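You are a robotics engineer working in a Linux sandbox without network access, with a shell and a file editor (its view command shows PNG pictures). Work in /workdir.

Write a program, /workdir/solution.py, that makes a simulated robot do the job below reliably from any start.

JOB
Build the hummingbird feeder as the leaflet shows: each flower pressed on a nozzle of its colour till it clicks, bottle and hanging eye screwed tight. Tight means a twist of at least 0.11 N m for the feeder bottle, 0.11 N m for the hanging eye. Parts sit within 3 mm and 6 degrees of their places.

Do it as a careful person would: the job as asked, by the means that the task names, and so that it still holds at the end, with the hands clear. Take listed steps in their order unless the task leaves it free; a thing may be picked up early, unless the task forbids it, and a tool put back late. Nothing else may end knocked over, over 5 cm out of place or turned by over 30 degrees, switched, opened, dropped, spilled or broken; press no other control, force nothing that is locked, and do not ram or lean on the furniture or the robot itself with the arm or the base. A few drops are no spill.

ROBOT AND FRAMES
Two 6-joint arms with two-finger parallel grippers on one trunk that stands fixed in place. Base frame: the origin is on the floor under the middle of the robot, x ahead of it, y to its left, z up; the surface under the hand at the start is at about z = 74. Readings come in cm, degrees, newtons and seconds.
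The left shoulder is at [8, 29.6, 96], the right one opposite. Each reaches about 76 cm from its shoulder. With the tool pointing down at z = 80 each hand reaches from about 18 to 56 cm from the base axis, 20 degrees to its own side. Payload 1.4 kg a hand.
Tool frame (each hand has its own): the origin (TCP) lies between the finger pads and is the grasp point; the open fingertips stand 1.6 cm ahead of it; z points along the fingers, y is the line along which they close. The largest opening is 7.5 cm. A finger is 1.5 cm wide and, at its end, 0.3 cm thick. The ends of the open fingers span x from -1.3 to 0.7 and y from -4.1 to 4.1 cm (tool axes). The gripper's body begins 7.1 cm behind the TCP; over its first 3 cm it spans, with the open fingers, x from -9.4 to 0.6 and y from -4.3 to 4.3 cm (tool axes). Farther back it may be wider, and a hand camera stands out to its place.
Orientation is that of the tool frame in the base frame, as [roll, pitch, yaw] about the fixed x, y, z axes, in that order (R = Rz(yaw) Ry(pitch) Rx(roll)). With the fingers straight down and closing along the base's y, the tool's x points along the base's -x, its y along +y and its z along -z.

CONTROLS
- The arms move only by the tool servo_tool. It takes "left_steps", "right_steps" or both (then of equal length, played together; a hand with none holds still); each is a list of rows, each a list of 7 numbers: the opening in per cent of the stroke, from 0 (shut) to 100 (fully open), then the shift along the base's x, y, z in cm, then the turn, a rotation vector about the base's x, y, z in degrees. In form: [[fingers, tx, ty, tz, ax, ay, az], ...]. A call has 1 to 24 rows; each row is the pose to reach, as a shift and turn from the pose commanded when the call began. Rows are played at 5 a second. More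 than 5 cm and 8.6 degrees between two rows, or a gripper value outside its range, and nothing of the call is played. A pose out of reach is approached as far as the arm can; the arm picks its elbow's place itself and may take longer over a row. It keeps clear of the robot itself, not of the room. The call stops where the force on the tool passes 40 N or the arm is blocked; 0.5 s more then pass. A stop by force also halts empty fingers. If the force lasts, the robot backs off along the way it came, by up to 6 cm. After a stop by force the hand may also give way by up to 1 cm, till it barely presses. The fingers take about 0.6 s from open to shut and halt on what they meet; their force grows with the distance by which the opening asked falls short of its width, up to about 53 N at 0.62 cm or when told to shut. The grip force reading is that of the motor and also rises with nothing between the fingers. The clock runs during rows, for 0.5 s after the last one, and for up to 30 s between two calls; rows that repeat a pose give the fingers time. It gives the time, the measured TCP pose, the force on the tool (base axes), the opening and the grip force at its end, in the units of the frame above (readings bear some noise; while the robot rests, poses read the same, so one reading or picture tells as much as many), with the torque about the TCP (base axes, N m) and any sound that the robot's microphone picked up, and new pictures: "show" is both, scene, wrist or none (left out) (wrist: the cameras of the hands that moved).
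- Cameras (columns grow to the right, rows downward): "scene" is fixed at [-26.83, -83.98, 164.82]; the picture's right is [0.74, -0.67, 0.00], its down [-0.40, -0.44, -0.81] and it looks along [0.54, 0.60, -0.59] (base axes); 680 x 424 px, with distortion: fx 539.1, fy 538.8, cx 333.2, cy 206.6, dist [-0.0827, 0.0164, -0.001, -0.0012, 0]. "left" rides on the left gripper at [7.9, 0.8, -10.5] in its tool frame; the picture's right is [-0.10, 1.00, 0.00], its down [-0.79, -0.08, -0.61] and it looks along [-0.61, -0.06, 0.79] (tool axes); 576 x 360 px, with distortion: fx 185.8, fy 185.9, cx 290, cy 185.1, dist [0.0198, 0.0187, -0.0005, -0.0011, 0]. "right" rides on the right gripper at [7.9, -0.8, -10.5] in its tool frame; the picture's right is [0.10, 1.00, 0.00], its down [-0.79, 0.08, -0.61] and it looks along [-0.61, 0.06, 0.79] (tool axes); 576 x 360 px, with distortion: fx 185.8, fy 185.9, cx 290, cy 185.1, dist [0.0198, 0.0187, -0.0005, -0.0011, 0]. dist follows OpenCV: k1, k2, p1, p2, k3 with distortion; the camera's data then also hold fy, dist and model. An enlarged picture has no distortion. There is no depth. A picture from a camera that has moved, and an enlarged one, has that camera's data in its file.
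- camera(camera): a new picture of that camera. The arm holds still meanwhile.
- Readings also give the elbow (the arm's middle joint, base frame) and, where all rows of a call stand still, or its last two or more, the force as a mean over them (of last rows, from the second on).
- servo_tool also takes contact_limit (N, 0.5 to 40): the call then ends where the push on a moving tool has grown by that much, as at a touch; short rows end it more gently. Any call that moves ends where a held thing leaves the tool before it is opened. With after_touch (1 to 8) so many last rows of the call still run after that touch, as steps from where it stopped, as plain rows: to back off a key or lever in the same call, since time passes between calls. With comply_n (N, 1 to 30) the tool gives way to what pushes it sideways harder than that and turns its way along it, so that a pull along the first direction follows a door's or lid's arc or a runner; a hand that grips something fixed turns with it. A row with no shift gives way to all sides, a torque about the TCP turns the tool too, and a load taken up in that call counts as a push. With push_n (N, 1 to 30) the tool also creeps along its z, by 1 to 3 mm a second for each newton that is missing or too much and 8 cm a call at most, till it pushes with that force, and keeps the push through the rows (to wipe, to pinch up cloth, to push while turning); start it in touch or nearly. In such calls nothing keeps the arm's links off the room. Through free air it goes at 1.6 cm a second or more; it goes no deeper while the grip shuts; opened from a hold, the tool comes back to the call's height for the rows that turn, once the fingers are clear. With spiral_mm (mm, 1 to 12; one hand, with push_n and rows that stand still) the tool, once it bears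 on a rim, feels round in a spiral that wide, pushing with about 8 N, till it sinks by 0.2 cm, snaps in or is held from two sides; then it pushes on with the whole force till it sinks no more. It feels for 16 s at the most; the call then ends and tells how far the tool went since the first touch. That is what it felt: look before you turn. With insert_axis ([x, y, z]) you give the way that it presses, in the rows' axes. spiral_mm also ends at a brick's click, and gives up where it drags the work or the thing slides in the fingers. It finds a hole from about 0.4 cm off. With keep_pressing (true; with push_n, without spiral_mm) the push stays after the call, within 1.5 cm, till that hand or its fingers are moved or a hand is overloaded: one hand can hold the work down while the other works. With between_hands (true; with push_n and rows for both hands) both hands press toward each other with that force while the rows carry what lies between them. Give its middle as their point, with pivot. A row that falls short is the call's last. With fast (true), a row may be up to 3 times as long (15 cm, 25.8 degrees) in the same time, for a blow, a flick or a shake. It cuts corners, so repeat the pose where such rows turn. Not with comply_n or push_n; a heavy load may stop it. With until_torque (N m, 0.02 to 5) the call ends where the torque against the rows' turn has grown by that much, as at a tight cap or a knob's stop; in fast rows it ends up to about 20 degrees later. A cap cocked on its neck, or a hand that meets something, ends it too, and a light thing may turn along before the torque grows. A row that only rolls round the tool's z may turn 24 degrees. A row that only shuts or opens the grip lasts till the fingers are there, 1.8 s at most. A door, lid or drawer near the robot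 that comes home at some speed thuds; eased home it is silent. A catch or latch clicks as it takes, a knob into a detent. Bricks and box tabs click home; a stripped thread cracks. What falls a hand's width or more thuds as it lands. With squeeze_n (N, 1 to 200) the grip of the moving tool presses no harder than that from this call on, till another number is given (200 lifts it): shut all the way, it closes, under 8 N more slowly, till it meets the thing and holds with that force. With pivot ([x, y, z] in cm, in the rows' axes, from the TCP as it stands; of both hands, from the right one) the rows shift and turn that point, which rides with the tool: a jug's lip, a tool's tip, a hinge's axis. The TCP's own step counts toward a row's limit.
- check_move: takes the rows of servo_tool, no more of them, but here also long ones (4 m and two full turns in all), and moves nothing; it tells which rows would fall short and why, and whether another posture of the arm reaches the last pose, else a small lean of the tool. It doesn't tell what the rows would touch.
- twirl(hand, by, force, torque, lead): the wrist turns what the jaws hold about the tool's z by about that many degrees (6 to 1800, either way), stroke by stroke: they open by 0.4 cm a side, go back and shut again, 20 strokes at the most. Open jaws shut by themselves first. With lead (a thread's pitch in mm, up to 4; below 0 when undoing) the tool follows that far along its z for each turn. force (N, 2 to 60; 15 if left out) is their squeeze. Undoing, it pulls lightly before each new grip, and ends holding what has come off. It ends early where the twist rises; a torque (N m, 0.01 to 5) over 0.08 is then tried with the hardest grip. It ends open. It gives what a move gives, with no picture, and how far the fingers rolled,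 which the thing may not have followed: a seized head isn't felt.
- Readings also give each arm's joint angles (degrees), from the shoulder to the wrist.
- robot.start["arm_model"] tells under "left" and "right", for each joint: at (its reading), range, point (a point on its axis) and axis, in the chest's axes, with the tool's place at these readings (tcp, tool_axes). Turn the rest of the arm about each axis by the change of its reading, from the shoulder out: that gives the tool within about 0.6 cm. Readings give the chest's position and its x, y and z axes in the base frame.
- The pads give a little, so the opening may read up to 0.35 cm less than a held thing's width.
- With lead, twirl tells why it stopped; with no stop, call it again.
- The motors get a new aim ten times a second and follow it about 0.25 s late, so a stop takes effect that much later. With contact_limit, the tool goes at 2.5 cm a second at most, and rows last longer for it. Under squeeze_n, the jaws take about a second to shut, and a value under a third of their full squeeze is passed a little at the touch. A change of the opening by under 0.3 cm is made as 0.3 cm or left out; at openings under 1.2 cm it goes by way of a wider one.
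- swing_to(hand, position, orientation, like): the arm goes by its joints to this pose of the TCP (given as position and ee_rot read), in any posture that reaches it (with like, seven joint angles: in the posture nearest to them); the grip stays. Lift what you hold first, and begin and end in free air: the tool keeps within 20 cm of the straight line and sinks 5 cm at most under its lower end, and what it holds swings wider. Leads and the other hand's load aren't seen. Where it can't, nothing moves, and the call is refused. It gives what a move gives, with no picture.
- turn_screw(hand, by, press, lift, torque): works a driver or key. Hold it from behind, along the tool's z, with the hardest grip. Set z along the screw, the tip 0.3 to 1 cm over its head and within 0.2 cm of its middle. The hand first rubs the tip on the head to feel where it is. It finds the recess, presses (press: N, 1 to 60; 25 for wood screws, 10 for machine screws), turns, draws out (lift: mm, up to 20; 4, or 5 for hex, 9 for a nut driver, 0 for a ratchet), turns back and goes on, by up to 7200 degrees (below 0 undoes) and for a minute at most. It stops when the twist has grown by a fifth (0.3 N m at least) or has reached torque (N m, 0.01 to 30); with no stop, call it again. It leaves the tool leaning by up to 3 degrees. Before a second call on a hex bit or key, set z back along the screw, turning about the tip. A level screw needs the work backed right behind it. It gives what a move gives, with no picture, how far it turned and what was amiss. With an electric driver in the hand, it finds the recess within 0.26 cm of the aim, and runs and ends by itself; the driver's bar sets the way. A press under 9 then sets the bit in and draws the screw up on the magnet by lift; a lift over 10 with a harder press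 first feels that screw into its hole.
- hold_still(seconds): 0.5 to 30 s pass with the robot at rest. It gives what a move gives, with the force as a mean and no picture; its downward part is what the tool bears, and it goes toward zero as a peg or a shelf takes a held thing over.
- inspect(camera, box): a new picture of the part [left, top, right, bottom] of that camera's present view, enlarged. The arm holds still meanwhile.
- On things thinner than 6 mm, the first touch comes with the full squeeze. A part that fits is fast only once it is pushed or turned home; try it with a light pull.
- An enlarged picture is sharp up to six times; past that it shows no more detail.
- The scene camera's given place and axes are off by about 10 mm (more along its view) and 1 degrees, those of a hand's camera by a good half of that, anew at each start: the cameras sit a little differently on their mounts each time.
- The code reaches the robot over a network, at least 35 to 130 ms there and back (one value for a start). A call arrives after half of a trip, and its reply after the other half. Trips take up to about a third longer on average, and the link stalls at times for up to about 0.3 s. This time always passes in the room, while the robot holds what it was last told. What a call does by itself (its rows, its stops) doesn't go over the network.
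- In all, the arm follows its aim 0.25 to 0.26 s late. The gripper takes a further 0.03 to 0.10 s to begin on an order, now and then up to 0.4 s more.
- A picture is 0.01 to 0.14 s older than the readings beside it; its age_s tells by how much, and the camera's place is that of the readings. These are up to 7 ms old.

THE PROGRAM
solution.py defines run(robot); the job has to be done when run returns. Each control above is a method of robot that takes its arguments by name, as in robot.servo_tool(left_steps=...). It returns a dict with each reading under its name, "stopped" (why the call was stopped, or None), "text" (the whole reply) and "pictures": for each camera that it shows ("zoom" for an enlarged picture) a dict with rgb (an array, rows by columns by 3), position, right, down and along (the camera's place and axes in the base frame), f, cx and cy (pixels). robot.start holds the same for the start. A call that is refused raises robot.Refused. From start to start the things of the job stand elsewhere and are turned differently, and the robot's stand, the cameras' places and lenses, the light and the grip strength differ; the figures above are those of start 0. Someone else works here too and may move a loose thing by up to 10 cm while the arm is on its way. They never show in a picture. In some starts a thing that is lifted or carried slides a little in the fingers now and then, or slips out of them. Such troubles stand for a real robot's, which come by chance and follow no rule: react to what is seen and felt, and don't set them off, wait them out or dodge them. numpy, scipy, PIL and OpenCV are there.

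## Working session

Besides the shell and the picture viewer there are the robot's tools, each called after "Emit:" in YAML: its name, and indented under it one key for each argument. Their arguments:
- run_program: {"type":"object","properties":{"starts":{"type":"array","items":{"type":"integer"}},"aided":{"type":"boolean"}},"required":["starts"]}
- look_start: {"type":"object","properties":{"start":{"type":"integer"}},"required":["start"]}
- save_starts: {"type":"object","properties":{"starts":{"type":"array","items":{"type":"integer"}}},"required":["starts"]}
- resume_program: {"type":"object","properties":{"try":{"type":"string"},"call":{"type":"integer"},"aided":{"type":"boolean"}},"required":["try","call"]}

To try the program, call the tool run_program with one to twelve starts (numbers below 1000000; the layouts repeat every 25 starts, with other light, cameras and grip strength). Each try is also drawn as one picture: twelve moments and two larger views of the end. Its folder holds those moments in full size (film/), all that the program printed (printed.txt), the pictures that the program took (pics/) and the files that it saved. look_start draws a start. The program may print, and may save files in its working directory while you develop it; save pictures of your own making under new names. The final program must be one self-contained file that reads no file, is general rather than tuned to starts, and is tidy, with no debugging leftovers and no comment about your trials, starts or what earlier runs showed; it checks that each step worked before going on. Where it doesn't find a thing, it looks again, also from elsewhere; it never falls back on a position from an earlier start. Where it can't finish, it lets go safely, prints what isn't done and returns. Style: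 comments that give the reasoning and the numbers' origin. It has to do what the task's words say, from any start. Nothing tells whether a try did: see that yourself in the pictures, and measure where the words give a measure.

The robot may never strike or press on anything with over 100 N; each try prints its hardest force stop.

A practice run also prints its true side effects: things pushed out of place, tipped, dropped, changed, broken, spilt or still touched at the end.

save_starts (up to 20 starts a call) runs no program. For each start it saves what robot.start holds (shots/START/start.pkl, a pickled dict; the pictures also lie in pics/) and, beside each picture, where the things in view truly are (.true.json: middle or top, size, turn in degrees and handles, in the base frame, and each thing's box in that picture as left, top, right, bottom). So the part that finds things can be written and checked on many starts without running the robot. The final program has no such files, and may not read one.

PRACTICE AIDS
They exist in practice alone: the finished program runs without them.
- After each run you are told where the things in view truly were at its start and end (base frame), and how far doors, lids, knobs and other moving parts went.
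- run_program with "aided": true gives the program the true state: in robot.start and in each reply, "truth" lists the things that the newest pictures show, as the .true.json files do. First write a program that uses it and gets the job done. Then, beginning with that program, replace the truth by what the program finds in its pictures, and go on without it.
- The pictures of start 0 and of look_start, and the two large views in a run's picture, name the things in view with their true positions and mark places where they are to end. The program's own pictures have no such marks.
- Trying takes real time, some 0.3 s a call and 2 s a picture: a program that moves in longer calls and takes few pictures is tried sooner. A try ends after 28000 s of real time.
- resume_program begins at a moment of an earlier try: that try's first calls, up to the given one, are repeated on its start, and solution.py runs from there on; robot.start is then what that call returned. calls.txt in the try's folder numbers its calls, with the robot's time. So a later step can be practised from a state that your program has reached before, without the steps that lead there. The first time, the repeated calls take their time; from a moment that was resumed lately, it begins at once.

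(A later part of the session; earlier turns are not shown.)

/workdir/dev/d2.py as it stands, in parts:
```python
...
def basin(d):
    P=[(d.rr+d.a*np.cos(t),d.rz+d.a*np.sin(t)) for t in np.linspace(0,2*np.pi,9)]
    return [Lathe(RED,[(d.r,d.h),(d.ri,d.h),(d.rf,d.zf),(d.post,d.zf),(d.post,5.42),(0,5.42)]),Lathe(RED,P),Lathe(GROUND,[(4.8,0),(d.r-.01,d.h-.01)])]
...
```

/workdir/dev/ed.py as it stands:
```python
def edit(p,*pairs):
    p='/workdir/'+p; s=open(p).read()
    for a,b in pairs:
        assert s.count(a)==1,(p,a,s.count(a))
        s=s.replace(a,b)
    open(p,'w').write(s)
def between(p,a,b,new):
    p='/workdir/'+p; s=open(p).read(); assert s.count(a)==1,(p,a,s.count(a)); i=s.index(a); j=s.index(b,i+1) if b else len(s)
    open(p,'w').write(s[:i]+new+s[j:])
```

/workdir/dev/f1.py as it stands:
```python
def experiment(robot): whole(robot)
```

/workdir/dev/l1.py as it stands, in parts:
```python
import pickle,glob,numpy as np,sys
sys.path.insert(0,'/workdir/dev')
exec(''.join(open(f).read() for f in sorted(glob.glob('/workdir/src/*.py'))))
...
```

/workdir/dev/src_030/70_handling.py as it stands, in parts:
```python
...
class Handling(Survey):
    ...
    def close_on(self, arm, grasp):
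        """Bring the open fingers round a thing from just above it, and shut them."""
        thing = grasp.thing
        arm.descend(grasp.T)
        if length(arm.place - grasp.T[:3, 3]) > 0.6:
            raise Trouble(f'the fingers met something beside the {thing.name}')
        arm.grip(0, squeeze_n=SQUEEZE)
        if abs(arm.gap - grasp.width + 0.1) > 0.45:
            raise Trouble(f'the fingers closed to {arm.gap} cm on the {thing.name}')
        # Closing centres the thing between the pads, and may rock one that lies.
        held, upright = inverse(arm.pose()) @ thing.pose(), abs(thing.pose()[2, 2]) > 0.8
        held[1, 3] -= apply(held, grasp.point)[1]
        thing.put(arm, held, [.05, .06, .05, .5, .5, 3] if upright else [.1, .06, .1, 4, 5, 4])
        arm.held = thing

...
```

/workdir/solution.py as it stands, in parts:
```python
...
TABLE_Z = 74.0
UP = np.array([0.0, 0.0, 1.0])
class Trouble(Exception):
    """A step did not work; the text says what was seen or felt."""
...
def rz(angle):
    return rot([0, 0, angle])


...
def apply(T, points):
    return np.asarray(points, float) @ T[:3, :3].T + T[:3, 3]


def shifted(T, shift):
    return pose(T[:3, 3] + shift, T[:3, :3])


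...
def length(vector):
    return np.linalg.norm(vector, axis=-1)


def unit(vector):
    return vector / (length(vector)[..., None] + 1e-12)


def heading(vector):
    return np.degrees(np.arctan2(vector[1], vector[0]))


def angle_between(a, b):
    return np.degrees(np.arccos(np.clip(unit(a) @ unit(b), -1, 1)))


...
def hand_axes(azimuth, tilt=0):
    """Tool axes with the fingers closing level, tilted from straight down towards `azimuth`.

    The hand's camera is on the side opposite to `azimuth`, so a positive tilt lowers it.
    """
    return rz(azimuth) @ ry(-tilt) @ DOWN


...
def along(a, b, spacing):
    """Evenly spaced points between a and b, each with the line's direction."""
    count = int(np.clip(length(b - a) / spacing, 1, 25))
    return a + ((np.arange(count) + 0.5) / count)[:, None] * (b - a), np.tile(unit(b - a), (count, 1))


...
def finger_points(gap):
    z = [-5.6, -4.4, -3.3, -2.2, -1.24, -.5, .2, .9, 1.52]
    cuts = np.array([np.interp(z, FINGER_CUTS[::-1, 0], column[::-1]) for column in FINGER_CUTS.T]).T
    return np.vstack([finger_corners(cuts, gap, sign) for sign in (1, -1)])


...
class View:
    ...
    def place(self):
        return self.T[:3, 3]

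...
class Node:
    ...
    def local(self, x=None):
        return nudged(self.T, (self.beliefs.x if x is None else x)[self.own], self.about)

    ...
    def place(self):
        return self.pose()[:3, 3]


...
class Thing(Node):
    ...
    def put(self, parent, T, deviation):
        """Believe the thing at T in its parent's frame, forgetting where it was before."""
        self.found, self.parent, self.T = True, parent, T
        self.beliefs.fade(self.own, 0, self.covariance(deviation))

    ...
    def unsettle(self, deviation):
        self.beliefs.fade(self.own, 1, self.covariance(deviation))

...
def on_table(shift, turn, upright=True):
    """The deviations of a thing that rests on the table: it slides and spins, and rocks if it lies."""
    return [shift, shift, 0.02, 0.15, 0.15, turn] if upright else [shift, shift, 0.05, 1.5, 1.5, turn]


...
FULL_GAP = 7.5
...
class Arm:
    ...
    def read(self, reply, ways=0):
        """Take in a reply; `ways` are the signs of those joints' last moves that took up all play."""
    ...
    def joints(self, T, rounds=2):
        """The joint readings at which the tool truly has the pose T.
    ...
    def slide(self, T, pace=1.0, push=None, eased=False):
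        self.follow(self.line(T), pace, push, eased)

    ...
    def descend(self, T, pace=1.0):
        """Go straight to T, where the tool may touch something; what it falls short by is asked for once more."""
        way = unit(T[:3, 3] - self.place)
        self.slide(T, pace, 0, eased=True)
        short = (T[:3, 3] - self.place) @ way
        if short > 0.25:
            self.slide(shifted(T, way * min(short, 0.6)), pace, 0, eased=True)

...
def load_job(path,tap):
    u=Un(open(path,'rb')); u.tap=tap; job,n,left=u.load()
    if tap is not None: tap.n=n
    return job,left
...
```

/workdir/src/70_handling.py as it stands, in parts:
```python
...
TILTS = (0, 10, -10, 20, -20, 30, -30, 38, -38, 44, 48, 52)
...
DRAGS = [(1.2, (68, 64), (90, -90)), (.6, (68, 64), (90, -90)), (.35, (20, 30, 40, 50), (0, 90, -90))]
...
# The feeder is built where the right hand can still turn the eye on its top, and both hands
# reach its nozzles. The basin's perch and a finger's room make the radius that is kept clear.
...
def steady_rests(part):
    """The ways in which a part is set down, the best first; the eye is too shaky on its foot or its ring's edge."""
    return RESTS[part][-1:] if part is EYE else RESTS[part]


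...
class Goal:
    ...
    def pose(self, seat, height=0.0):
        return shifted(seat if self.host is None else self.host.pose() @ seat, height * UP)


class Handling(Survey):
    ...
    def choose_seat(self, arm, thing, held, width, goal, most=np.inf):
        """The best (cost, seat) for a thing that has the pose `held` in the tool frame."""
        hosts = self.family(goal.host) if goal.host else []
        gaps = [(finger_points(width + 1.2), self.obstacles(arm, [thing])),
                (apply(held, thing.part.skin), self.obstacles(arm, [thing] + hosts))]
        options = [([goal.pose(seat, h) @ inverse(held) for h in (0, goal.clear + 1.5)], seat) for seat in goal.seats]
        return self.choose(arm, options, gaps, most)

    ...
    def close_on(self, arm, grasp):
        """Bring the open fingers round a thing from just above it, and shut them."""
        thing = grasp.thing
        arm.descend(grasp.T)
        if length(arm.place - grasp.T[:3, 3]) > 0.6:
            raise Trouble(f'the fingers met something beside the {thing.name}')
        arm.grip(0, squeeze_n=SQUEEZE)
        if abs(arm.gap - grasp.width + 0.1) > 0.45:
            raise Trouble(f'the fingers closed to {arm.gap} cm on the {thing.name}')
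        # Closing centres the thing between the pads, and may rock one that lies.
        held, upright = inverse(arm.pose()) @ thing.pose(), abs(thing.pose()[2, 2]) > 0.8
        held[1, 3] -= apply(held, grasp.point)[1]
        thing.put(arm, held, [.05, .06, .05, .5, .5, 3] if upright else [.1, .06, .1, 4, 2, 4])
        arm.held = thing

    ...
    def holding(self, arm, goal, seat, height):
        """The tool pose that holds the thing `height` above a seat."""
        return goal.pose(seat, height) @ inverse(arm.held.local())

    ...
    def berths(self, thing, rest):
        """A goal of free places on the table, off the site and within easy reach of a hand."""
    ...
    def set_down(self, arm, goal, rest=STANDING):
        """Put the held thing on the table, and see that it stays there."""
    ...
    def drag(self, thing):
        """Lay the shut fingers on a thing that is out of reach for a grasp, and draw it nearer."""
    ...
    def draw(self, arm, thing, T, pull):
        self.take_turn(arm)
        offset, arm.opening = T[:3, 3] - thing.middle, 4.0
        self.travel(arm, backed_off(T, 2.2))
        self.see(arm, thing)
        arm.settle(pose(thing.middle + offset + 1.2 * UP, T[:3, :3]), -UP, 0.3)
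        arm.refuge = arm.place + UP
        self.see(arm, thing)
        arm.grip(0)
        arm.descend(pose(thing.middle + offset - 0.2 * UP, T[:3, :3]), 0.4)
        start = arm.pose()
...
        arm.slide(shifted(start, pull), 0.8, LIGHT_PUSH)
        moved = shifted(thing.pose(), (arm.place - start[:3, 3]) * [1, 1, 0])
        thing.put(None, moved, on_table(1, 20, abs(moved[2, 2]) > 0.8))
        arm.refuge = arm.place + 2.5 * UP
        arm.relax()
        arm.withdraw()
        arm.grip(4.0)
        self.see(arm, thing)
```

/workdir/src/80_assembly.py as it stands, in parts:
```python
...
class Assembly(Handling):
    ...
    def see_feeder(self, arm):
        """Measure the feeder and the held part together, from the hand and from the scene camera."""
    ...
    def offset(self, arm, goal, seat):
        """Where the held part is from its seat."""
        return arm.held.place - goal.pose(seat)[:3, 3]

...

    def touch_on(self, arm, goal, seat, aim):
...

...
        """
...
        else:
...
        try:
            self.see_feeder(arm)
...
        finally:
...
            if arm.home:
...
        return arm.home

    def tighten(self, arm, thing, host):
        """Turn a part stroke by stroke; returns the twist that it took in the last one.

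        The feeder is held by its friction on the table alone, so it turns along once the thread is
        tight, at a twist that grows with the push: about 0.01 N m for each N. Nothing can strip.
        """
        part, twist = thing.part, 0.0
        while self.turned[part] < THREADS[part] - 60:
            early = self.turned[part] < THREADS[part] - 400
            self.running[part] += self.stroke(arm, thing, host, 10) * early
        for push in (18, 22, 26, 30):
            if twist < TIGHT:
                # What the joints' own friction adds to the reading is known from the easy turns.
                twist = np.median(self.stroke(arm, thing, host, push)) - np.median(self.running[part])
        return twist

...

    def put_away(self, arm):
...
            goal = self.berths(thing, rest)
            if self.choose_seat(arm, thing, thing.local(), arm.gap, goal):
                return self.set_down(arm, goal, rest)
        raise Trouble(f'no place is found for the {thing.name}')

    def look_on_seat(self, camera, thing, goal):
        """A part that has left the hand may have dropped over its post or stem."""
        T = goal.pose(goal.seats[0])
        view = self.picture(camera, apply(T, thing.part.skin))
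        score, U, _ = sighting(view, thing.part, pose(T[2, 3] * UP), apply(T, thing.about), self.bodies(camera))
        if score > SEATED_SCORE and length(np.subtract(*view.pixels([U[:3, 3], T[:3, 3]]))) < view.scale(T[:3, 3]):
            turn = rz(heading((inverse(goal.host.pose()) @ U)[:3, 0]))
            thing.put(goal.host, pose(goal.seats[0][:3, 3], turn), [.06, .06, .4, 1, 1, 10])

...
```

```bash
cd /workdir; dev/lg 037 "^$" 130 | sed -n '/TRIAL/,$p' | grep -v align | sed 's/  T //' | cut -c1-120
```

```text
TRIAL (0, 0) 0 2.5
push eye t0 bot[30.3, -8.6, 86.8] t1 rel[-0.24 -0.1  -0.1 ] [0.3, 1.2, 4.3]
rub eye t0 bot[30.3, -8.5, 86.7] t0 rel[ 0.  -0.1  0. ] [4.0, -1.2, 1.5]
side eye t1 bot[30.5, -8.7, 86.8] t1 rel[ 0.07 -0.17  0.  ] [-5.6, 3.5, 3.4] [ 0.47 -0.26  0.05]
seen [-0.02 -0.05 -0.21]
relax eye t1 bot[30.5, -8.7, 86.8] t1 rel[-0.03 -0.17  0.  ]
TRIAL (0, -0.35) 0 2.5
push eye t1 bot[30.4, -7.6, 86.7] t0 rel[-0.08 -0.27  0.  ] [1.6, 0.2, 4.2]
rub eye t1 bot[30.4, -7.6, 86.7] t0 rel[-0.08 -0.37  0.  ] [2.8, -0.4, 0.7]
side eye t2 bot[30.4, -7.6, 86.7] t0 rel[ 0.24 -0.64  0.  ] [-5.6, 1.9, 1.8] [ 0.34 -0.36  0.01]
seen [ 0.14 -0.64 -0.24]
relax eye t2 bot[30.4, -7.6, 86.7] t0 rel[ 0.14 -0.54  0.  ]
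TRIAL (0, 0.35) 0 2.5
push eye t0 bot[30.4, -7.6, 86.7] t0 rel[0.  0.4 0. ] [2.7, 0.5, 3.4]
rub eye t1 bot[30.4, -7.6, 86.7] t0 rel[0.02 0.43 0.  ] [4.6, -1.0, 1.8]
side eye t1 bot[30.6, -7.5, 86.8] t1 rel[ 0.07 -0.07 -0.1 ] [-5.7, 2.9, 2.3] [ 0.39 -0.31 -0.01]
seen [-0.05 -0.15 -0.23]
relax eye t1 bot[30.6, -7.5, 86.8] t1 rel[-0.03 -0.07 -0.1 ]
TRIAL (-0.4, 0) 0 1.5
push eye t1 bot[30.4, -7.0, 86.7] t0 rel[-0.38  0.13  0.  ] [1.1, 0.5, 2.8]
rub eye t1 bot[30.4, -7.0, 86.7] t0 rel[-0.38  0.03  0.  ] [5.4, -2.0, 0.0]
side eye t1 bot[30.3, -7.1, 86.8] t1 rel[-0.03 -0.07 -0.1 ] [-4.3, 3.0, 1.0] [ 0.39 -0.33  0.04]
seen [-0.02 -0.08 -0.2 ]
relax eye t1 bot[30.3, -7.1, 86.8] t1 rel[-0.13 -0.07 -0.1 ]
TRIAL (0.35, 0) 0 1.5
push eye t1 bot[29.8, -6.1, 86.7] t0 rel[0.32 0.03 0.  ] [-3.6, 2.5, 2.2]
rub eye t1 bot[30.0, -6.0, 86.8] t0 rel[ 0.12 -0.07 -0.1 ] [6.0, 0.3, 0.3]
side eye t2 bot[30.2, -6.2, 86.8] t2 rel[-0.05 -0.14  0.01] [-4.5, 3.2, 1.2] [ 0.37 -0.3   0.07]
seen [-0.04 -0.05 -0.24]
relax eye t2 bot[30.2, -6.2, 86.8] t2 rel[-0.05 -0.14  0.01]
TRIAL (-0.75, 0) 0 2.5
push eye t1 bot[30.0, -5.8, 86.7] t0 rel[-0.78  0.23  0.  ] [-3.5, 1.2, 3.1]
rub eye t1 bot[30.0, -5.8, 86.7] t0 rel[-0.78  0.13  0.  ] [5.4, -0.7, 0.8]
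side eye t2 bot[30.0, -5.8, 86.7] t0 rel[-0.36 -0.14  0.  ] [-4.9, 2.2, 2.0] [ 0.39 -0.38  0.03]
seen [-0.5  -0.28 -0.17]
relax eye t2 bot[30.0, -5.8, 86.7] t0 rel[-0.36 -0.24  0.1 ]
TRIAL (0.5, 0.5) 0 2.5
push eye t1 bot[30.0, -5.8, 86.7] t0 rel[0.42 0.73 0.  ] [1.5, 2.1, 4.0]
rub eye t1 bot[30.0, -5.8, 86.7] t0 rel[0.42 0.63 0.  ] [5.6, -0.7, 0.3]
side eye t2 bot[30.0, -5.8, 86.7] t0 rel[0.94 0.26 0.  ] [-4.8, 2.4, 2.7] [ 0.47 -0.43 -0.04]
seen [ 0.77  0.17 -0.17]
relax eye t3 bot[30.0, -5.8, 86.7] t0 rel[0.96 0.29 0.1 ]
TRIAL (0, 0) 6 2.5
push eye t6 bot[30.0, -5.7, 86.7] t0 rel[ 0.02 -0.03  0.11] [2.1, 0.4, 4.9]
rub eye t6 bot[30.0, -5.7, 86.7] t0 rel[ 0.02 -0.03  0.11] [5.3, -0.9, 1.5]
side eye t6 bot[30.2, -5.9, 86.8] t1 rel[ 0.07 -0.23  0.01] [-5.1, 2.5, 3.0] [ 0.39 -0.32  0.09]
seen [-0.01 -0.03 -0.08]
relax eye t6 bot[30.1, -5.9, 86.8] t1 rel[ 0.07 -0.13  0.11]
TRIAL (0, 0) 19 2.5
push eye t19 bot[30.1, -5.8, 86.7] t0 rel[-0.13  0.13  0.11] [-0.5, 0.3, 4.2]
rub eye t19 bot[30.1, -5.7, 86.7] t0 rel[-0.23 -0.07  0.11] [5.2, -2.6, 3.1]
side eye t20 bot[30.1, -5.8, 86.7] t0 rel[ 0.19 -0.24  0.02] [-4.5, 3.5, 0.5] [ 0.32 -0.37 -0.01]
seen [ 0.18 -0.31 -0.13]
relax eye t19 bot[30.0, -5.8, 86.7] t0 rel[ 0.26 -0.36  0.31]
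TRIAL (0, 0) 19 1.5
push eye t19 bot[30.0, -5.8, 86.7] t0 rel[-0.13 -0.07  0.11] [2.9, 0.2, 3.6]
rub eye t22 bot[30.0, -5.8, 86.7] t0 rel[-0.17  0.01  0.25] [4.2, -0.9, 1.6]
side eye t22 bot[30.0, -5.8, 86.7] t0 rel[ 0.33 -0.39  0.05] [-5.2, 3.0, -0.3] [ 0.38 -0.4  -0.12]
seen [ 0.23 -0.37 -0.23]
relax eye t22 bot[30.0, -5.8, 86.7] t0 rel[ 0.23 -0.39  0.05]
TRIAL (0, 0) 0 1.5
push eye t0 bot[29.9, -5.8, 86.7] t0 rel[ 0.  -0.1  0. ] [-1.5, 1.4, 3.1]
rub eye t0 bot[29.7, -5.8, 86.7] t0 rel[0.1 0.  0. ] [3.8, 0.3, 1.1]
side eye t1 bot[30.1, -6.1, 86.8] t1 rel[ 0.07 -0.08  0.  ] [-5.8, 2.6, 1.7] [ 0.36 -0.4   0.11]
seen [-0.03 -0.05 -0.15]
relax eye t1 bot[30.0, -6.1, 86.8] t1 rel[ 0.08 -0.08 -0.1 ]
stat {'route': [4.0, 1.0], 'servo_tool': [99.0, 823.0], 'camera': [46.0, 51.0], 'fit': [476.0, 19.0], 'inspect': [70.0, 
```

```bash
cd /workdir; cat > /tmp/e.py <<'E'
import sys; sys.path.insert(0,'/workdir/dev')
from ed import *
between('src/80_assembly.py','    def touch_on(self','    def tighten(self','''    def touch_on(self, arm, goal, seat, aim):
        """Set the part on the start of its thread and move it a little: if the thread has taken, the feeder comes along.

        The start of a thread holds a pull of about 3 N, enough for the basin but not for the whole
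        feeder. So the bottle is lifted, and the eye is moved sideways, where a loose one slides on the stem.
        """
        arm.home, T = True, shifted(self.holding(arm, goal, seat, 0), aim)
        for push in (0, LIGHT_PUSH):
            arm.slide(T, 0.25, push, eased=True)
        T, stand, level = arm.pose(), self.basin.pose(), self.offset(arm, goal, seat)[2]
        if arm.held is self.eye:
            aside = unit(T[:3, 1] * [1, 1, 0])
            arm.slide(shifted(T, np.copysign(1.3, aside @ (self.site - stand[:3, 3])) * aside), 0.3, LIGHT_PUSH, eased=True)
        else:
            arm.slide(shifted(T, 1.2 * UP), 0.4, 0, eased=True)
        self.basin.unsettle([.4, .4, .5 * (arm.held is self.bottle), 1, 1, 0])
        try:
            self.see_feeder(arm)
            arm.home = length(self.offset(arm, goal, seat) - level * UP) < 0.4
        finally:
            self.basin.put(None, shifted(stand, (self.basin.place - stand[:3, 3]) * [1, 1, 0]), on_table(0.3, 0))
            if arm.home:
                arm.descend(self.holding(arm, goal, seat, level - 0.1), 0.4)
        return arm.home

''')
between('src/80_assembly.py','    def put_away(self','    def look_on_seat(self','''    def put_away(self, arm):
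        """Put the held thing on the table: in a steady rest if the grip allows one, else with the least fall."""
        thing, leaning = arm.held, []
        for hand in (pose(R=hand_axes(0, tilt)) for tilt in TILTS):
            T = hand @ thing.local()
            lowest = min(apply(T, thing.part.skin)[:, 2].min(), apply(hand, finger_points(FULL_GAP))[:, 2].min() - 0.4)
            leaning.append(pose((TABLE_Z + T[2, 3] - lowest) * UP, rz(-heading(T[:3, 2])) @ T[:3, :3]))
        for rest in steady_rests(thing.part) + sorted(leaning, key=lambda rest: apply(rest, thing.about)[2]):
            goal = self.berths(thing, rest)
            if self.choose_seat(arm, thing, thing.local(), arm.gap, goal):
                return self.set_down(arm, goal, rest)
        raise Trouble(f'no place is found for the {thing.name}')

''')
edit('src/70_handling.py',("DRAG_PUSH = 2.5\n","# A push in N that is sure to keep a touch, in spite of the joints' friction.\nLIGHT_PUSH = 2.5\n"),
("arm.slide(start, 0.5, DRAG_PUSH)","arm.slide(start, 0.5, LIGHT_PUSH)"),("0.8, DRAG_PUSH)","0.8, LIGHT_PUSH)"),
("[.1, .06, .1, 4, 5, 4]","[.1, .06, .1, 4, 2, 4]"))
E
python3 /tmp/e.py; dev/mk f1.py
cat > /tmp/t.py <<'E'
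import sys,time; sys.path.insert(0,'/workdir')
exec(open('/workdir/solution.py').read())
for run in ('034_start100/cp_white_flower_2','034_start102/cp_yellow_flower_2','034_start107/cp_yellow_flower_2'):
    job,left=load_job(f'/workdir/runs/{run}.pkl',None)
    job.draw=lambda arm,thing,T,pull: print('  draw',arm.side,T[:3,3],'tilt',angle_between(T[:3,2],-UP).round(),pull,arm.joints(T).round())
    for t in job.things:
        if t.found and t.parent is None and t.place[0]>66:
            t0=time.time(); print(run,t.name,t.place)
            try: job.drag(t)
            except Trouble as e: print('  ',e)
            print('   ',round(time.time()-t0,1))
E
OMP_NUM_THREADS=1 python3 /tmp/t.py
```

```text
034_start100/cp_white_flower_2 bottle [ 68.75 -28.34  76.6 ]
  draw right [ 62.56 -22.32  80.53] tilt 64.0 [-9.26 -5.94 -0.  ] [  2.  51. 110. -50.   5. -84.]
    0.0
034_start100/cp_white_flower_2 white flower [75.49 32.7  74.  ]
  draw left [75.46 32.24 76.94] tilt 64.0 [-10.99  -0.43  -0.  ] [ -1.  77.  59. -22.   2. -91.]
    0.0
034_start102/cp_yellow_flower_2 hood [ 72.06 -30.86  74.  ]
  draw right [ 71.72 -32.54  78.27] tilt 64.0 [-4.43  5.42 -0.  ] [-13.  70.  70. -27.  27. -79.]
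    0.3
034_start102/cp_yellow_flower_2 yellow flower [73.4   4.28 74.  ]
  draw left [72.95  3.78 76.94] tilt 64.0 [-7.66  7.9  -0.  ] [-21.  81.  51. -18. -12. -93.]
    0.1
034_start102/cp_yellow_flower_2 white flower [66.21  5.61 74.  ]
  draw left [66.    5.2  76.94] tilt 64.0 [-10.2    4.13  -0.  ] [-27.  68.  81. -36.   5. -85.]
    0.0
034_start102/cp_yellow_flower_2 white flower [70.99 26.49 73.99]
  draw left [70.91 26.03 76.93] tilt 64.0 [-10.98   0.59  -0.  ] [ -8.  69.  80. -35.   5. -85.]
    0.0
034_start107/cp_yellow_flower_2 hood [ 68.33 -29.04  74.  ]
  draw right [ 68.17 -29.09  78.27] tilt 64.0 [-10.04   4.49  -0.  ] [  5.  61.  94. -38.  -6.  92.]
    0.0
034_start107/cp_yellow_flower_2 hanging eye [ 67.42 -18.53  75.43]
  draw right [ 66.79 -17.92  77.41] tilt 64.0 [-10.8   -2.06  -0.  ] [ 15.  62.  94. -39.  -6.  92.]
    0.0
034_start107/cp_yellow_flower_2 yellow flower [71.17  3.47 74.  ]
  draw left [71.3   3.91 76.94] tilt 64.0 [-10.19   4.15  -0.  ] [-19.  79.  56. -21.  -4.  89.]
    0.0
034_start107/cp_yellow_flower_2 dish [ 74.46 -45.63  74.  ]Traceback (most recent call last):
  File "/tmp/t.py", line 9, in <module>
    try: job.drag(t)
         ~~~~~~~~^^^
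  File "<string>", line 1686, in drag
KeyError: <__main__.Part object at 0x7f80bdce3250>
```

Emit:
run_program:
  starts: [125,126,127,128,129,131,132,133,134,135,136]
  aided: true

```text
start 125: the program ran to its end; ended at 1338 s after 802 calls; force stops 0; side effects: none; picture: runs/038_start125/film.png
truly, at the start (base frame, cm): feeder basin middle [38.7, 4.9, 76.7], turned 156.0 degrees; feeder cover middle [63.3, 15.6, 74.9], turned -13.0 degrees; rain hood middle [45.3, -20.0, 75.7], turned -130.0 degrees; ant cup middle [36.1, -39.9, 75.0], turned -93.0 degrees; yellow feeder flower middle [45.0, 56.8, 75.0], turned -57.0 degrees; white feeder flower middle [45.2, 45.6, 75.0], turned -168.0 degrees; yellow feeder flower middle [38.6, 47.5, 75.0], turned 39.0 degrees; white feeder flower middle [44.3, 38.8, 75.0], turned -29.0 degrees; yellow feeder flower middle [58.6, 44.0, 75.0], turned 159.0 degrees; white feeder flower middle [76.9, 33.6, 75.0], turned -88.0 degrees; feeder bottle middle [64.3, -22.4, 76.8], turned 136.0 degrees; hanging eye middle [59.1, -10.8, 74.9], turned -77.0 degrees
truly, at the end (base frame, cm): feeder basin middle [29.4, -9.3, 76.7], turned 43.0 degrees; feeder cover middle [29.4, -9.3, 77.5], turned -158.0 degrees; rain hood middle [29.4, -9.3, 90.5], turned -55.0 degrees; ant cup middle [29.4, -9.3, 93.2], turned 60.0 degrees; yellow feeder flower middle [24.9, -11.2, 78.0], turned 97.0 degrees; white feeder flower middle [28.8, -14.2, 78.0], turned 43.0 degrees; yellow feeder flower middle [33.3, -12.3, 78.0], turned 169.0 degrees; white feeder flower middle [34.0, -7.4, 78.0], turned -172.0 degrees; yellow feeder flower middle [30.1, -4.5, 78.0], turned -79.0 degrees; white feeder flower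 middle [25.5, -6.3, 78.0], turned -176.0 degrees; feeder bottle middle [29.4, -9.3, 86.7], turned -172.0 degrees; hanging eye middle [29.4, -9.3, 96.2], turned -71.0 degrees; corner post middle [40.3, -84.4, 80.3], turned 0.0 degrees; corner post middle [45.5, -84.4, 80.3], turned -90.0 degrees
END left: [] calls 802 clock 1337.9
stat {'route': [77.0, 7.0], 'servo_tool': [531.0, 2870.0], 'inspect': [168.0, 285.0], 'fit': [1806.0, 99.0], 'camera': [103.0, 154.0]} real 3467

start 126: the program ran to its end; ended at 1122 s after 696 calls; force stops 1, the hardest at 40 N; side effects: none; picture: runs/038_start126/film.png
truly, at the start (base frame, cm): feeder basin middle [62.2, -7.7, 76.7], turned -106.0 degrees; feeder cover middle [63.9, 15.2, 74.9], turned 158.0 degrees; rain hood middle [61.2, -27.7, 75.7], turned -99.0 degrees; ant cup middle [45.8, -34.8, 75.0], turned -55.0 degrees; yellow feeder flower middle [35.8, 11.2, 75.0], turned -41.0 degrees; white feeder flower middle [50.1, 17.3, 75.0], turned -37.0 degrees; yellow feeder flower middle [52.2, 8.2, 75.0], turned 4.0 degrees; white feeder flower middle [55.3, 32.7, 75.0], turned -81.0 degrees; yellow feeder flower middle [62.6, 35.7, 75.0], turned 91.0 degrees; white feeder flower middle [53.9, 42.4, 75.0], turned 50.0 degrees; feeder bottle middle [37.6, -3.7, 76.8], turned -157.0 degrees; hanging eye middle [45.3, -15.1, 74.9], turned 149.0 degrees
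truly, at the end (base frame, cm): feeder basin middle [29.2, -9.4, 76.7], turned 49.0 degrees; feeder cover middle [29.3, -9.4, 77.5], turned -115.0 degrees; rain hood middle [29.2, -9.5, 90.5], turned -107.0 degrees; ant cup middle [29.2, -9.4, 93.2], turned 1.0 degrees; yellow feeder flower middle [27.2, -13.8, 78.0], turned 72.0 degrees; white feeder flower middle [24.4, -9.8, 78.0], turned 110.0 degrees; yellow feeder flower middle [26.5, -5.4, 78.0], turned 121.0 degrees; white feeder flower middle [31.3, -4.9, 78.0], turned 20.0 degrees; yellow feeder flower middle [34.2, -8.9, 78.0], turned 87.0 degrees; white feeder flower middle [32.1, -13.4, 78.0], turned 14.0 degrees; feeder bottle middle [29.2, -9.4, 86.7], turned -89.0 degrees; hanging eye middle [29.2, -9.4, 96.2], turned 108.0 degrees
END left: [] calls 696 clock 1122.0
stat {'route': [60.0, 6.0], 'servo_tool': [473.0, 2900.0], 'inspect': [140.0, 196.0], 'fit': [1014.0, 68.0], 'camera': [83.0, 115.0]} real 3324

start 127: the program ran to its end; ended at 390 s after 237 calls; force stops 0; side effects: none; picture: runs/038_start127/film.png
truly, at the start (base frame, cm): feeder basin middle [43.0, -6.8, 76.7], turned 4.0 degrees; feeder cover middle [41.7, 10.9, 74.9], turned 177.0 degrees; rain hood middle [74.2, -31.1, 75.7], turned 179.0 degrees; ant cup middle [38.2, -21.2, 75.0], turned -99.0 degrees; yellow feeder flower middle [50.8, 22.6, 75.0], turned 18.0 degrees; white feeder flower middle [68.2, 5.8, 75.0], turned -26.0 degrees; yellow feeder flower middle [54.4, 28.5, 75.0], turned -79.0 degrees; white feeder flower middle [73.0, 27.0, 75.0], turned 163.0 degrees; yellow feeder flower middle [75.5, 4.5, 75.0], turned -94.0 degrees; white feeder flower middle [42.0, 30.0, 75.0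], turned -72.0 degrees; feeder bottle middle [55.7, -24.4, 76.8], turned -29.0 degrees; hanging eye middle [58.9, -5.2, 74.9], turned 68.0 degrees; table football ball middle [55.7, -38.2, 76.3], turned 45.0 degrees; small wooden dish middle [55.7, -38.7, 75.4], turned -124.0 degrees
truly, at the end (base frame, cm): feeder basin middle [31.9, -8.4, 76.7], turned 19.0 degrees; feeder cover middle [31.9, -8.3, 77.5], turned 156.0 degrees; rain hood middle [74.2, -31.1, 75.7], turned 179.0 degrees; ant cup middle [38.2, -21.2, 75.0], turned -99.0 degrees; yellow feeder flower middle [27.4, -6.3, 78.0], turned -19.0 degrees; white feeder flower middle [68.0, 5.7, 75.0], turned -26.0 degrees; yellow feeder flower middle [35.9, -5.4, 78.0], turned -121.0 degrees; white feeder flower middle [73.0, 27.0, 75.0], turned 163.0 degrees; yellow feeder flower middle [71.5, 8.2, 75.2], turned -111.0 degrees; white feeder flower middle [42.0, 30.0, 75.0], turned -72.0 degrees; feeder bottle middle [55.7, -24.4, 76.8], turned -29.0 degrees; hanging eye middle [58.9, -5.2, 74.9], turned 68.0 degrees
END left: ['yellow flower 3', 'white flower 1', 'white flower 2', 'white flower 3', 'bottle', 'hood', 'ant cup', 'hanging eye'] calls 237 clock 389.9
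stat {'route': [35.0, 2.0], 'servo_tool': [132.0, 562.0], 'inspect': [61.0, 111.0], 'fit': [747.0, 46.0], 'camera': [44.0, 66.0]} real 810

start 128: the program ran to its end; ended at 1173 s after 717 calls; force stops 0; side effects: none; picture: runs/038_start128/film.png
truly, at the start (base frame, cm): feeder basin middle [61.8, -6.8, 76.7], turned 103.0 degrees; feeder cover middle [25.2, 13.7, 74.9], turned 97.0 degrees; rain hood middle [58.2, -29.1, 75.7], turned 145.0 degrees; ant cup middle [45.5, -15.5, 75.0], turned -95.0 degrees; yellow feeder flower middle [55.3, 17.5, 75.0], turned 125.0 degrees; white feeder flower middle [49.1, 18.7, 75.0], turned 147.0 degrees; yellow feeder flower middle [35.0, 27.0, 75.0], turned 122.0 degrees; white feeder flower middle [48.7, 29.5, 75.0], turned 0.0 degrees; yellow feeder flower middle [62.1, 24.2, 75.0], turned -54.0 degrees; white feeder flower middle [63.5, 31.5, 75.0], turned -48.0 degrees; feeder bottle middle [39.1, 1.2, 76.8], turned 7.0 degrees; hanging eye middle [43.4, -23.1, 74.9], turned 13.0 degrees; table football ball middle [52.7, -51.7, 76.3], turned 50.0 degrees; small wooden dish middle [52.8, -52.1, 75.4], turned -119.0 degrees
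truly, at the end (base frame, cm): feeder basin middle [29.4, -8.5, 76.7], turned 137.0 degrees; feeder cover middle [29.4, -8.5, 77.5], turned 66.0 degrees; rain hood middle [29.4, -8.5, 90.5], turned 0.0 degrees; ant cup middle [29.4, -8.5, 93.2], turned 99.0 degrees; yellow feeder flower middle [32.3, -12.5, 78.0], turned 87.0 degrees; white feeder flower middle [34.3, -8.0, 78.0], turned -135.0 degrees; yellow feeder flower middle [31.4, -4.1, 78.0], turned 53.0 degrees; white feeder flower middle [26.5, -4.6, 78.0], turned -76.0 degrees; yellow feeder flower middle [24.5, -9.0, 78.0], turned 33.0 degrees; white feeder flower middle [27.4, -13.0, 78.0], turned -57.0 degrees; feeder bottle middle [29.4, -8.5, 86.7], turned -47.0 degrees; hanging eye middle [29.4, -8.5, 96.2], turned -63.0 degrees; table football ball middle [52.7, -51.7, 76.3], turned 50.0 degrees; small wooden dish middle [52.8, -52.1, 75.4], turned -119.0 degrees
END left: [] calls 717 clock 1172.8
stat {'route': [65.0, 8.0], 'servo_tool': [477.0, 2657.0], 'inspect': [151.0, 248.0], 'fit': [2028.0, 125.0], 'camera': [89.0, 122.0]} real 3208

start 129: the program ran to its end; ended at 1189 s after 705 calls; force stops 0; side effects: none; picture: runs/038_start129/film.png
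truly, at the start (base frame, cm): feeder basin middle [51.1, -4.9, 76.7], turned -92.0 degrees; feeder cover middle [45.2, 17.5, 74.9], turned -79.0 degrees; rain hood middle [53.6, -23.8, 75.7], turned 177.0 degrees; ant cup middle [30.3, -45.2, 75.0], turned 130.0 degrees; yellow feeder flower middle [38.7, 4.5, 75.0], turned 105.0 degrees; white feeder flower middle [54.0, 43.7, 75.0], turned -56.0 degrees; yellow feeder flower middle [68.9, 37.1, 75.0], turned 170.0 degrees; white feeder flower middle [63.4, 7.7, 75.0], turned -9.0 degrees; yellow feeder flower middle [56.6, 26.1, 75.0], turned -1.0 degrees; white feeder flower middle [62.2, 13.0, 75.0], turned 3.0 degrees; feeder bottle middle [30.0, -3.3, 76.8], turned -94.0 degrees; hanging eye middle [44.1, -45.9, 74.9], turned 167.0 degrees; table football ball middle [53.9, -49.9, 76.3], turned 61.0 degrees; small wooden dish middle [54.1, -50.3, 75.4], turned -108.0 degrees
truly, at the end (base frame, cm): feeder basin middle [30.4, -7.0, 76.7], turned 41.0 degrees; feeder cover middle [30.4, -7.0, 77.5], turned -107.0 degrees; rain hood middle [30.3, -7.0, 90.5], turned 21.0 degrees; ant cup middle [30.4, -7.0, 93.2], turned 95.0 degrees; yellow feeder flower middle [27.1, -3.4, 78.0], turned 103.0 degrees; white feeder flower middle [33.7, -10.6, 78.0], turned -150.0 degrees; yellow feeder flower middle [28.9, -11.7, 78.0], turned 77.0 degrees; white feeder flower middle [25.6, -8.1, 78.0], turned -69.0 degrees; yellow feeder flower middle [35.2, -5.9, 78.0], turned -31.0 degrees; white feeder flower middle [31.8, -2.3, 78.0], turned -53.0 degrees; feeder bottle middle [30.4, -7.0, 86.7], turned 163.0 degrees; hanging eye middle [30.4, -7.0, 96.2], turned -65.0 degrees; table football ball middle [53.9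, -49.9, 76.3], turned 61.0 degrees
END left: [] calls 705 clock 1188.8
stat {'route': [67.0, 8.0], 'servo_tool': [475.0, 2802.0], 'inspect': [145.0, 229.0], 'fit': [956.0, 62.0], 'camera': [85.0, 131.0]} real 3273

start 131: the program ran to its end; ended at 1366 s after 840 calls; force stops 0; side effects: none; picture: runs/038_start131/film.png
truly, at the start (base frame, cm): feeder basin middle [44.9, -8.2, 76.7], turned 62.0 degrees; feeder cover middle [60.9, 18.3, 74.9], turned 101.0 degrees; rain hood middle [61.2, -33.7, 75.7], turned -153.0 degrees; ant cup middle [48.8, -40.1, 75.0], turned 78.0 degrees; yellow feeder flower middle [66.7, 30.2, 75.0], turned 81.0 degrees; white feeder flower middle [49.4, 31.7, 75.0], turned 103.0 degrees; yellow feeder flower middle [49.4, 15.8, 75.0], turned 14.0 degrees; white feeder flower middle [30.6, 37.4, 75.0], turned 125.0 degrees; yellow feeder flower middle [47.4, 24.7, 75.0], turned 106.0 degrees; white feeder flower middle [56.4, 47.7, 75.0], turned -52.0 degrees; feeder bottle middle [39.8, -38.9, 76.8], turned -16.0 degrees; hanging eye middle [45.1, -23.8, 74.9], turned 4.0 degrees
truly, at the end (base frame, cm): feeder basin middle [34.5, -3.5, 76.7], turned 127.0 degrees; feeder cover middle [34.4, -3.5, 77.5], turned -38.0 degrees; rain hood middle [34.5, -3.4, 90.5], turned 67.0 degrees; ant cup middle [34.6, -3.5, 93.2], turned -56.0 degrees; yellow feeder flower middle [38.3, -6.6, 78.0], turned -7.0 degrees; white feeder flower middle [30.6, -0.5, 78.0], turned 91.0 degrees; yellow feeder flower middle [35.2, 1.3, 78.0], turned 77.0 degrees; white feeder flower middle [39.0, -1.7, 78.0], turned 91.0 degrees; yellow feeder flower middle [29.9, -5.3, 78.0], turned 110.0 degrees; white feeder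 flower middle [33.7, -8.4, 78.0], turned -22.0 degrees; feeder bottle middle [34.5, -3.5, 86.7], turned 50.0 degrees; hanging eye middle [34.5, -3.5, 96.2], turned -63.0 degrees
END left: [] calls 840 clock 1365.8
stat {'route': [64.0, 8.0], 'servo_tool': [558.0, 3367.0], 'inspect': [182.0, 255.0], 'fit': [1180.0, 78.0], 'camera': [100.0, 152.0]} real 3913

start 132: the program ran to its end; ended at 1156 s after 709 calls; force stops 0; side effects: none; picture: runs/038_start132/film.png
truly, at the start (base frame, cm): feeder basin middle [46.3, -11.7, 76.7], turned 175.0 degrees; feeder cover middle [39.0, 10.6, 74.9], turned -145.0 degrees; rain hood middle [68.1, -31.3, 75.7], turned 6.0 degrees; ant cup middle [52.1, -49.5, 75.0], turned 6.0 degrees; yellow feeder flower middle [58.2, 17.6, 75.0], turned 16.0 degrees; white feeder flower middle [53.0, 4.4, 75.0], turned -59.0 degrees; yellow feeder flower middle [66.0, -3.7, 75.0], turned 115.0 degrees; white feeder flower middle [50.4, 25.5, 75.0], turned 174.0 degrees; yellow feeder flower middle [71.7, 1.5, 75.0], turned 171.0 degrees; white feeder flower middle [49.1, 33.1, 75.0], turned -163.0 degrees; feeder bottle middle [45.6, -37.8, 76.8], turned -160.0 degrees; hanging eye middle [65.6, -20.0, 74.9], turned -110.0 degrees; folded yellow t-shirt middle [47.5, 77.6, 77.1], turned -89.0 degrees
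truly, at the end (base frame, cm): feeder basin middle [30.9, -9.7, 76.7], turned 108.0 degrees; feeder cover middle [30.9, -9.7, 77.5], turned 101.0 degrees; rain hood middle [31.0, -9.7, 90.5], turned 132.0 degrees; ant cup middle [31.0, -9.7, 93.2], turned 152.0 degrees; yellow feeder flower middle [35.5, -11.3, 78.0], turned -22.0 degrees; white feeder flower middle [31.8, -14.5, 78.0], turned 126.0 degrees; yellow feeder flower middle [27.2, -13.0, 78.0], turned 41.0 degrees; white feeder flower middle [26.2, -8.2, 78.0], turned -14.0 degrees; yellow feeder flower middle [29.9, -4.9, 78.0], turned 169.0 degrees; white feeder flower middle [34.5, -6.5, 78.0], turned 13.0 degrees; feeder bottle middle [30.9, -9.7, 86.7], turned 61.0 degrees; hanging eye middle [30.9, -9.7, 96.2], turned -76.0 degrees
END left: [] calls 709 clock 1156.3
stat {'route': [63.0, 5.0], 'servo_tool': [476.0, 2835.0], 'inspect': [149.0, 222.0], 'fit': [954.0, 56.0], 'camera': [84.0, 130.0]} real 3288

start 133: the program ran to its end; ended at 1086 s after 660 calls; force stops 0; side effects: none; picture: runs/038_start133/film.png
truly, at the start (base frame, cm): feeder basin middle [60.8, -3.9, 76.7], turned -176.0 degrees; feeder cover middle [54.4, 16.6, 74.9], turned 69.0 degrees; rain hood middle [58.7, -23.7, 75.7], turned -90.0 degrees; ant cup middle [29.8, -33.6, 75.0], turned 44.0 degrees; yellow feeder flower middle [68.9, 8.9, 75.0], turned -8.0 degrees; white feeder flower middle [32.4, 31.2, 75.0], turned 135.0 degrees; yellow feeder flower middle [23.5, 31.1, 75.0], turned 162.0 degrees; white feeder flower middle [48.1, 47.3, 75.0], turned -146.0 degrees; yellow feeder flower middle [41.8, 5.3, 75.0], turned 110.0 degrees; white feeder flower middle [52.1, 38.1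, 75.0], turned 31.0 degrees; feeder bottle middle [41.9, -7.1, 76.8], turned -52.0 degrees; hanging eye middle [39.6, -45.7, 74.9], turned -89.0 degrees; table football ball middle [50.7, -43.7, 76.3], turned 100.0 degrees; small wooden dish middle [51.1, -44.0, 75.4], turned -68.0 degrees
truly, at the end (base frame, cm): feeder basin middle [31.1, -9.0, 76.7], turned 125.0 degrees; feeder cover middle [31.0, -9.0, 77.5], turned -131.0 degrees; rain hood middle [31.1, -9.0, 90.5], turned 179.0 degrees; ant cup middle [31.1, -9.0, 93.2], turned -108.0 degrees; yellow feeder flower middle [29.4, -4.4, 78.0], turned -39.0 degrees; white feeder flower middle [34.3, -5.3, 78.0], turned -12.0 degrees; yellow feeder flower middle [35.8, -10.0, 78.0], turned -62.0 degrees; white feeder flower middle [32.6, -13.7, 78.0], turned 72.0 degrees; yellow feeder flower middle [27.8, -12.7, 78.0], turned -1.0 degrees; white feeder flower middle [26.2, -8.1, 78.0], turned -151.0 degrees; feeder bottle middle [31.1, -9.0, 86.7], turned -49.0 degrees; hanging eye middle [31.1, -9.0, 96.2], turned -73.0 degrees; table football ball middle [50.7, -43.7, 76.3], turned 100.0 degrees; small wooden dish middle [51.1, -44.0, 75.4], turned -68.0 degrees
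END left: [] calls 660 clock 1086.0
stat {'route': [60.0, 6.0], 'servo_tool': [450.0, 2665.0], 'inspect': [133.0, 194.0], 'fit': [931.0, 58.0], 'camera': [77.0, 110.0]} real 3071

start 134: the program ran to its end; ended at 1304 s after 756 calls; force stops 0; side effects: none; picture: runs/038_start134/film.png
truly, at the start (base frame, cm): feeder basin middle [47.9, -17.1, 76.7], turned -90.0 degrees; feeder cover middle [37.9, 2.7, 74.9], turned -100.0 degrees; rain hood middle [61.1, -41.6, 75.7], turned -99.0 degrees; ant cup middle [32.1, -23.2, 75.0], turned -47.0 degrees; yellow feeder flower middle [43.5, 21.8, 75.0], turned -154.0 degrees; white feeder flower middle [41.2, 32.2, 75.0], turned -60.0 degrees; yellow feeder flower middle [53.3, 7.1, 75.0], turned -143.0 degrees; white feeder flower middle [65.8, 10.7, 75.0], turned -33.0 degrees; yellow feeder flower middle [64.2, -6.6, 75.0], turned 110.0 degrees; white feeder flower middle [59.7, 24.6, 75.0], turned 33.0 degrees; feeder bottle middle [44.2, -30.4, 76.8], turned 50.0 degrees; hanging eye middle [35.2, -45.2, 74.9], turned -10.0 degrees; table football ball middle [44.5, -46.5, 76.3], turned 80.0 degrees; small wooden dish middle [44.8, -46.9, 75.4], turned -89.0 degrees
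truly, at the end (base frame, cm): feeder basin middle [30.8, -10.7, 76.7], turned -60.0 degrees; feeder cover middle [30.7, -10.6, 77.5], turned -121.0 degrees; rain hood middle [30.8, -10.7, 90.5], turned 123.0 degrees; ant cup middle [30.7, -10.7, 93.2], turned 147.0 degrees; yellow feeder flower middle [28.4, -6.4, 78.0], turned 161.0 degrees; white feeder flower middle [33.3, -6.4, 78.0], turned -169.0 degrees; yellow feeder flower middle [28.2, -14.8, 78.0], turned 33.0 degrees; white feeder flower middle [33.1, -14.9, 78.0], turned -94.0 degrees; yellow feeder flower middle [35.6, -10.7, 78.0], turned 139.0 degrees; white feeder flower middle [25.8, -10.6, 78.0], turned 56.0 degrees; feeder bottle middle [30.8, -10.7, 86.7], turned -114.0 degrees; hanging eye middle [30.8, -10.7, 96.2], turned -68.0 degrees; table football ball middle [44.5, -46.5, 76.3], turned 80.0 degrees; small wooden dish middle [44.8, -46.9, 75.4], turned -89.0 degrees; folded yellow t-shirt middle [42.5, 77.5, 77.1], turned -89.0 degrees; folded yellow t-shirt middle [43.5, 77.9, 75.0], turned -91.0 degrees
END left: [] calls 756 clock 1303.6
stat {'route': [71.0, 7.0], 'servo_tool': [486.0, 2827.0], 'inspect': [178.0, 351.0], 'fit': [3168.0, 173.0], 'camera': [92.0, 130.0]} real 3541

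start 135: the program ran to its end; ended at 1117 s after 647 calls; force stops 1, the hardest at 40 N; side effects: none; picture: runs/038_start135/film.png
truly, at the start (base frame, cm): feeder basin middle [34.2, 1.1, 76.7], turned -49.0 degrees; feeder cover middle [63.6, 5.3, 74.9], turned 80.0 degrees; rain hood middle [63.2, -15.2, 75.7], turned -91.0 degrees; ant cup middle [42.8, -22.2, 75.0], turned -12.0 degrees; yellow feeder flower middle [58.8, 18.0, 75.0], turned -136.0 degrees; white feeder flower middle [32.9, 17.4, 75.0], turned -37.0 degrees; yellow feeder flower middle [56.0, 31.7, 75.0], turned 20.0 degrees; white feeder flower middle [28.5, 37.0, 75.0], turned 98.0 degrees; yellow feeder flower middle [50.8, 41.0, 75.0], turned -179.0 degrees; white feeder flower middle [67.6, 35.3, 75.0], turned 25.0 degrees; feeder bottle middle [38.5, -34.3, 76.8], turned 39.0 degrees; hanging eye middle [51.7, -10.0, 74.9], turned -126.0 degrees; table football ball middle [63.6, -29.8, 76.3], turned 59.0 degrees; small wooden dish middle [63.8, -30.2, 75.4], turned -109.0 degrees
truly, at the end (base frame, cm): feeder basin middle [30.2, -8.6, 76.7], turned -66.0 degrees; feeder cover middle [30.2, -8.6, 77.5], turned 44.0 degrees; rain hood middle [30.2, -8.6, 90.5], turned 103.0 degrees; ant cup middle [30.2, -8.6, 93.2], turned -112.0 degrees; yellow feeder flower middle [25.5, -7.2, 78.0], turned -24.0 degrees; white feeder flower middle [26.7, -12.0, 78.0], turned -98.0 degrees; yellow feeder flower middle [31.4, -13.3, 78.0], turned -27.0 degrees; white feeder flower middle [29.0, -3.8, 78.0], turned -16.0 degrees; feeder bottle middle [30.2, -8.6, 86.7], turned 42.0 degrees; hanging eye middle [30.2, -8.6, 96.2], turned 113.0 degrees; corner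 post middle [40.3, -84.4, 80.3], turned 0.0 degrees
END left: [] calls 647 clock 1116.7
stat {'route': [59.0, 5.0], 'servo_tool': [435.0, 2724.0], 'inspect': [134.0, 221.0], 'fit': [1254.0, 83.0], 'camera': [78.0, 116.0]} real 3190

start 136: the program ran to its end; ended at 1247 s after 769 calls; force stops 0; side effects: none; picture: runs/038_start136/film.png
truly, at the start (base frame, cm): feeder basin middle [38.1, -2.0, 76.7], turned 98.0 degrees; feeder cover middle [59.1, -5.6, 74.9], turned -139.0 degrees; rain hood middle [69.1, -41.7, 75.7], turned 175.0 degrees; ant cup middle [51.8, -40.9, 75.0], turned -108.0 degrees; yellow feeder flower middle [48.9, 29.3, 75.0], turned 145.0 degrees; white feeder flower middle [37.8, 34.1, 75.0], turned -48.0 degrees; yellow feeder flower middle [61.3, 18.8, 75.0], turned 61.0 degrees; white feeder flower middle [58.1, 25.1, 75.0], turned -34.0 degrees; yellow feeder flower middle [41.6, 18.7, 75.0], turned -102.0 degrees; white feeder flower middle [60.3, 9.6, 75.0], turned 97.0 degrees; feeder bottle middle [48.7, -25.6, 76.8], turned 10.0 degrees; hanging eye middle [42.7, -16.6, 74.9], turned -151.0 degrees
truly, at the end (base frame, cm): feeder basin middle [30.0, -9.6, 76.7], turned 19.0 degrees; feeder cover middle [30.0, -9.6, 77.5], turned 72.0 degrees; rain hood middle [30.0, -9.6, 90.5], turned -36.0 degrees; ant cup middle [30.0, -9.6, 93.2], turned 53.0 degrees; yellow feeder flower middle [33.3, -13.3, 78.0], turned 62.0 degrees; white feeder flower middle [34.8, -8.6, 78.0], turned 175.0 degrees; yellow feeder flower middle [25.2, -10.7, 78.0], turned -57.0 degrees; white feeder flower middle [26.7, -6.0, 78.0], turned 89.0 degrees; yellow feeder flower middle [31.5, -5.0, 78.0], turned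 166.0 degrees; white feeder flower middle [28.5, -14.3, 78.0], turned -28.0 degrees; feeder bottle middle [30.0, -9.6, 86.7], turned 133.0 degrees; hanging eye middle [30.0, -9.6, 96.2], turned 116.0 degrees; folded yellow t-shirt middle [42.5, 82.5, 77.1], turned -89.0 degrees; table football ball middle [55.4, -53.1, 76.3], turned 115.0 degrees
END left: [] calls 769 clock 1246.9
stat {'route': [72.0, 6.0], 'servo_tool': [525.0, 2820.0], 'inspect': [154.0, 218.0], 'fit': [1087.0, 62.0], 'camera': [90.0, 126.0]} real 3275
```

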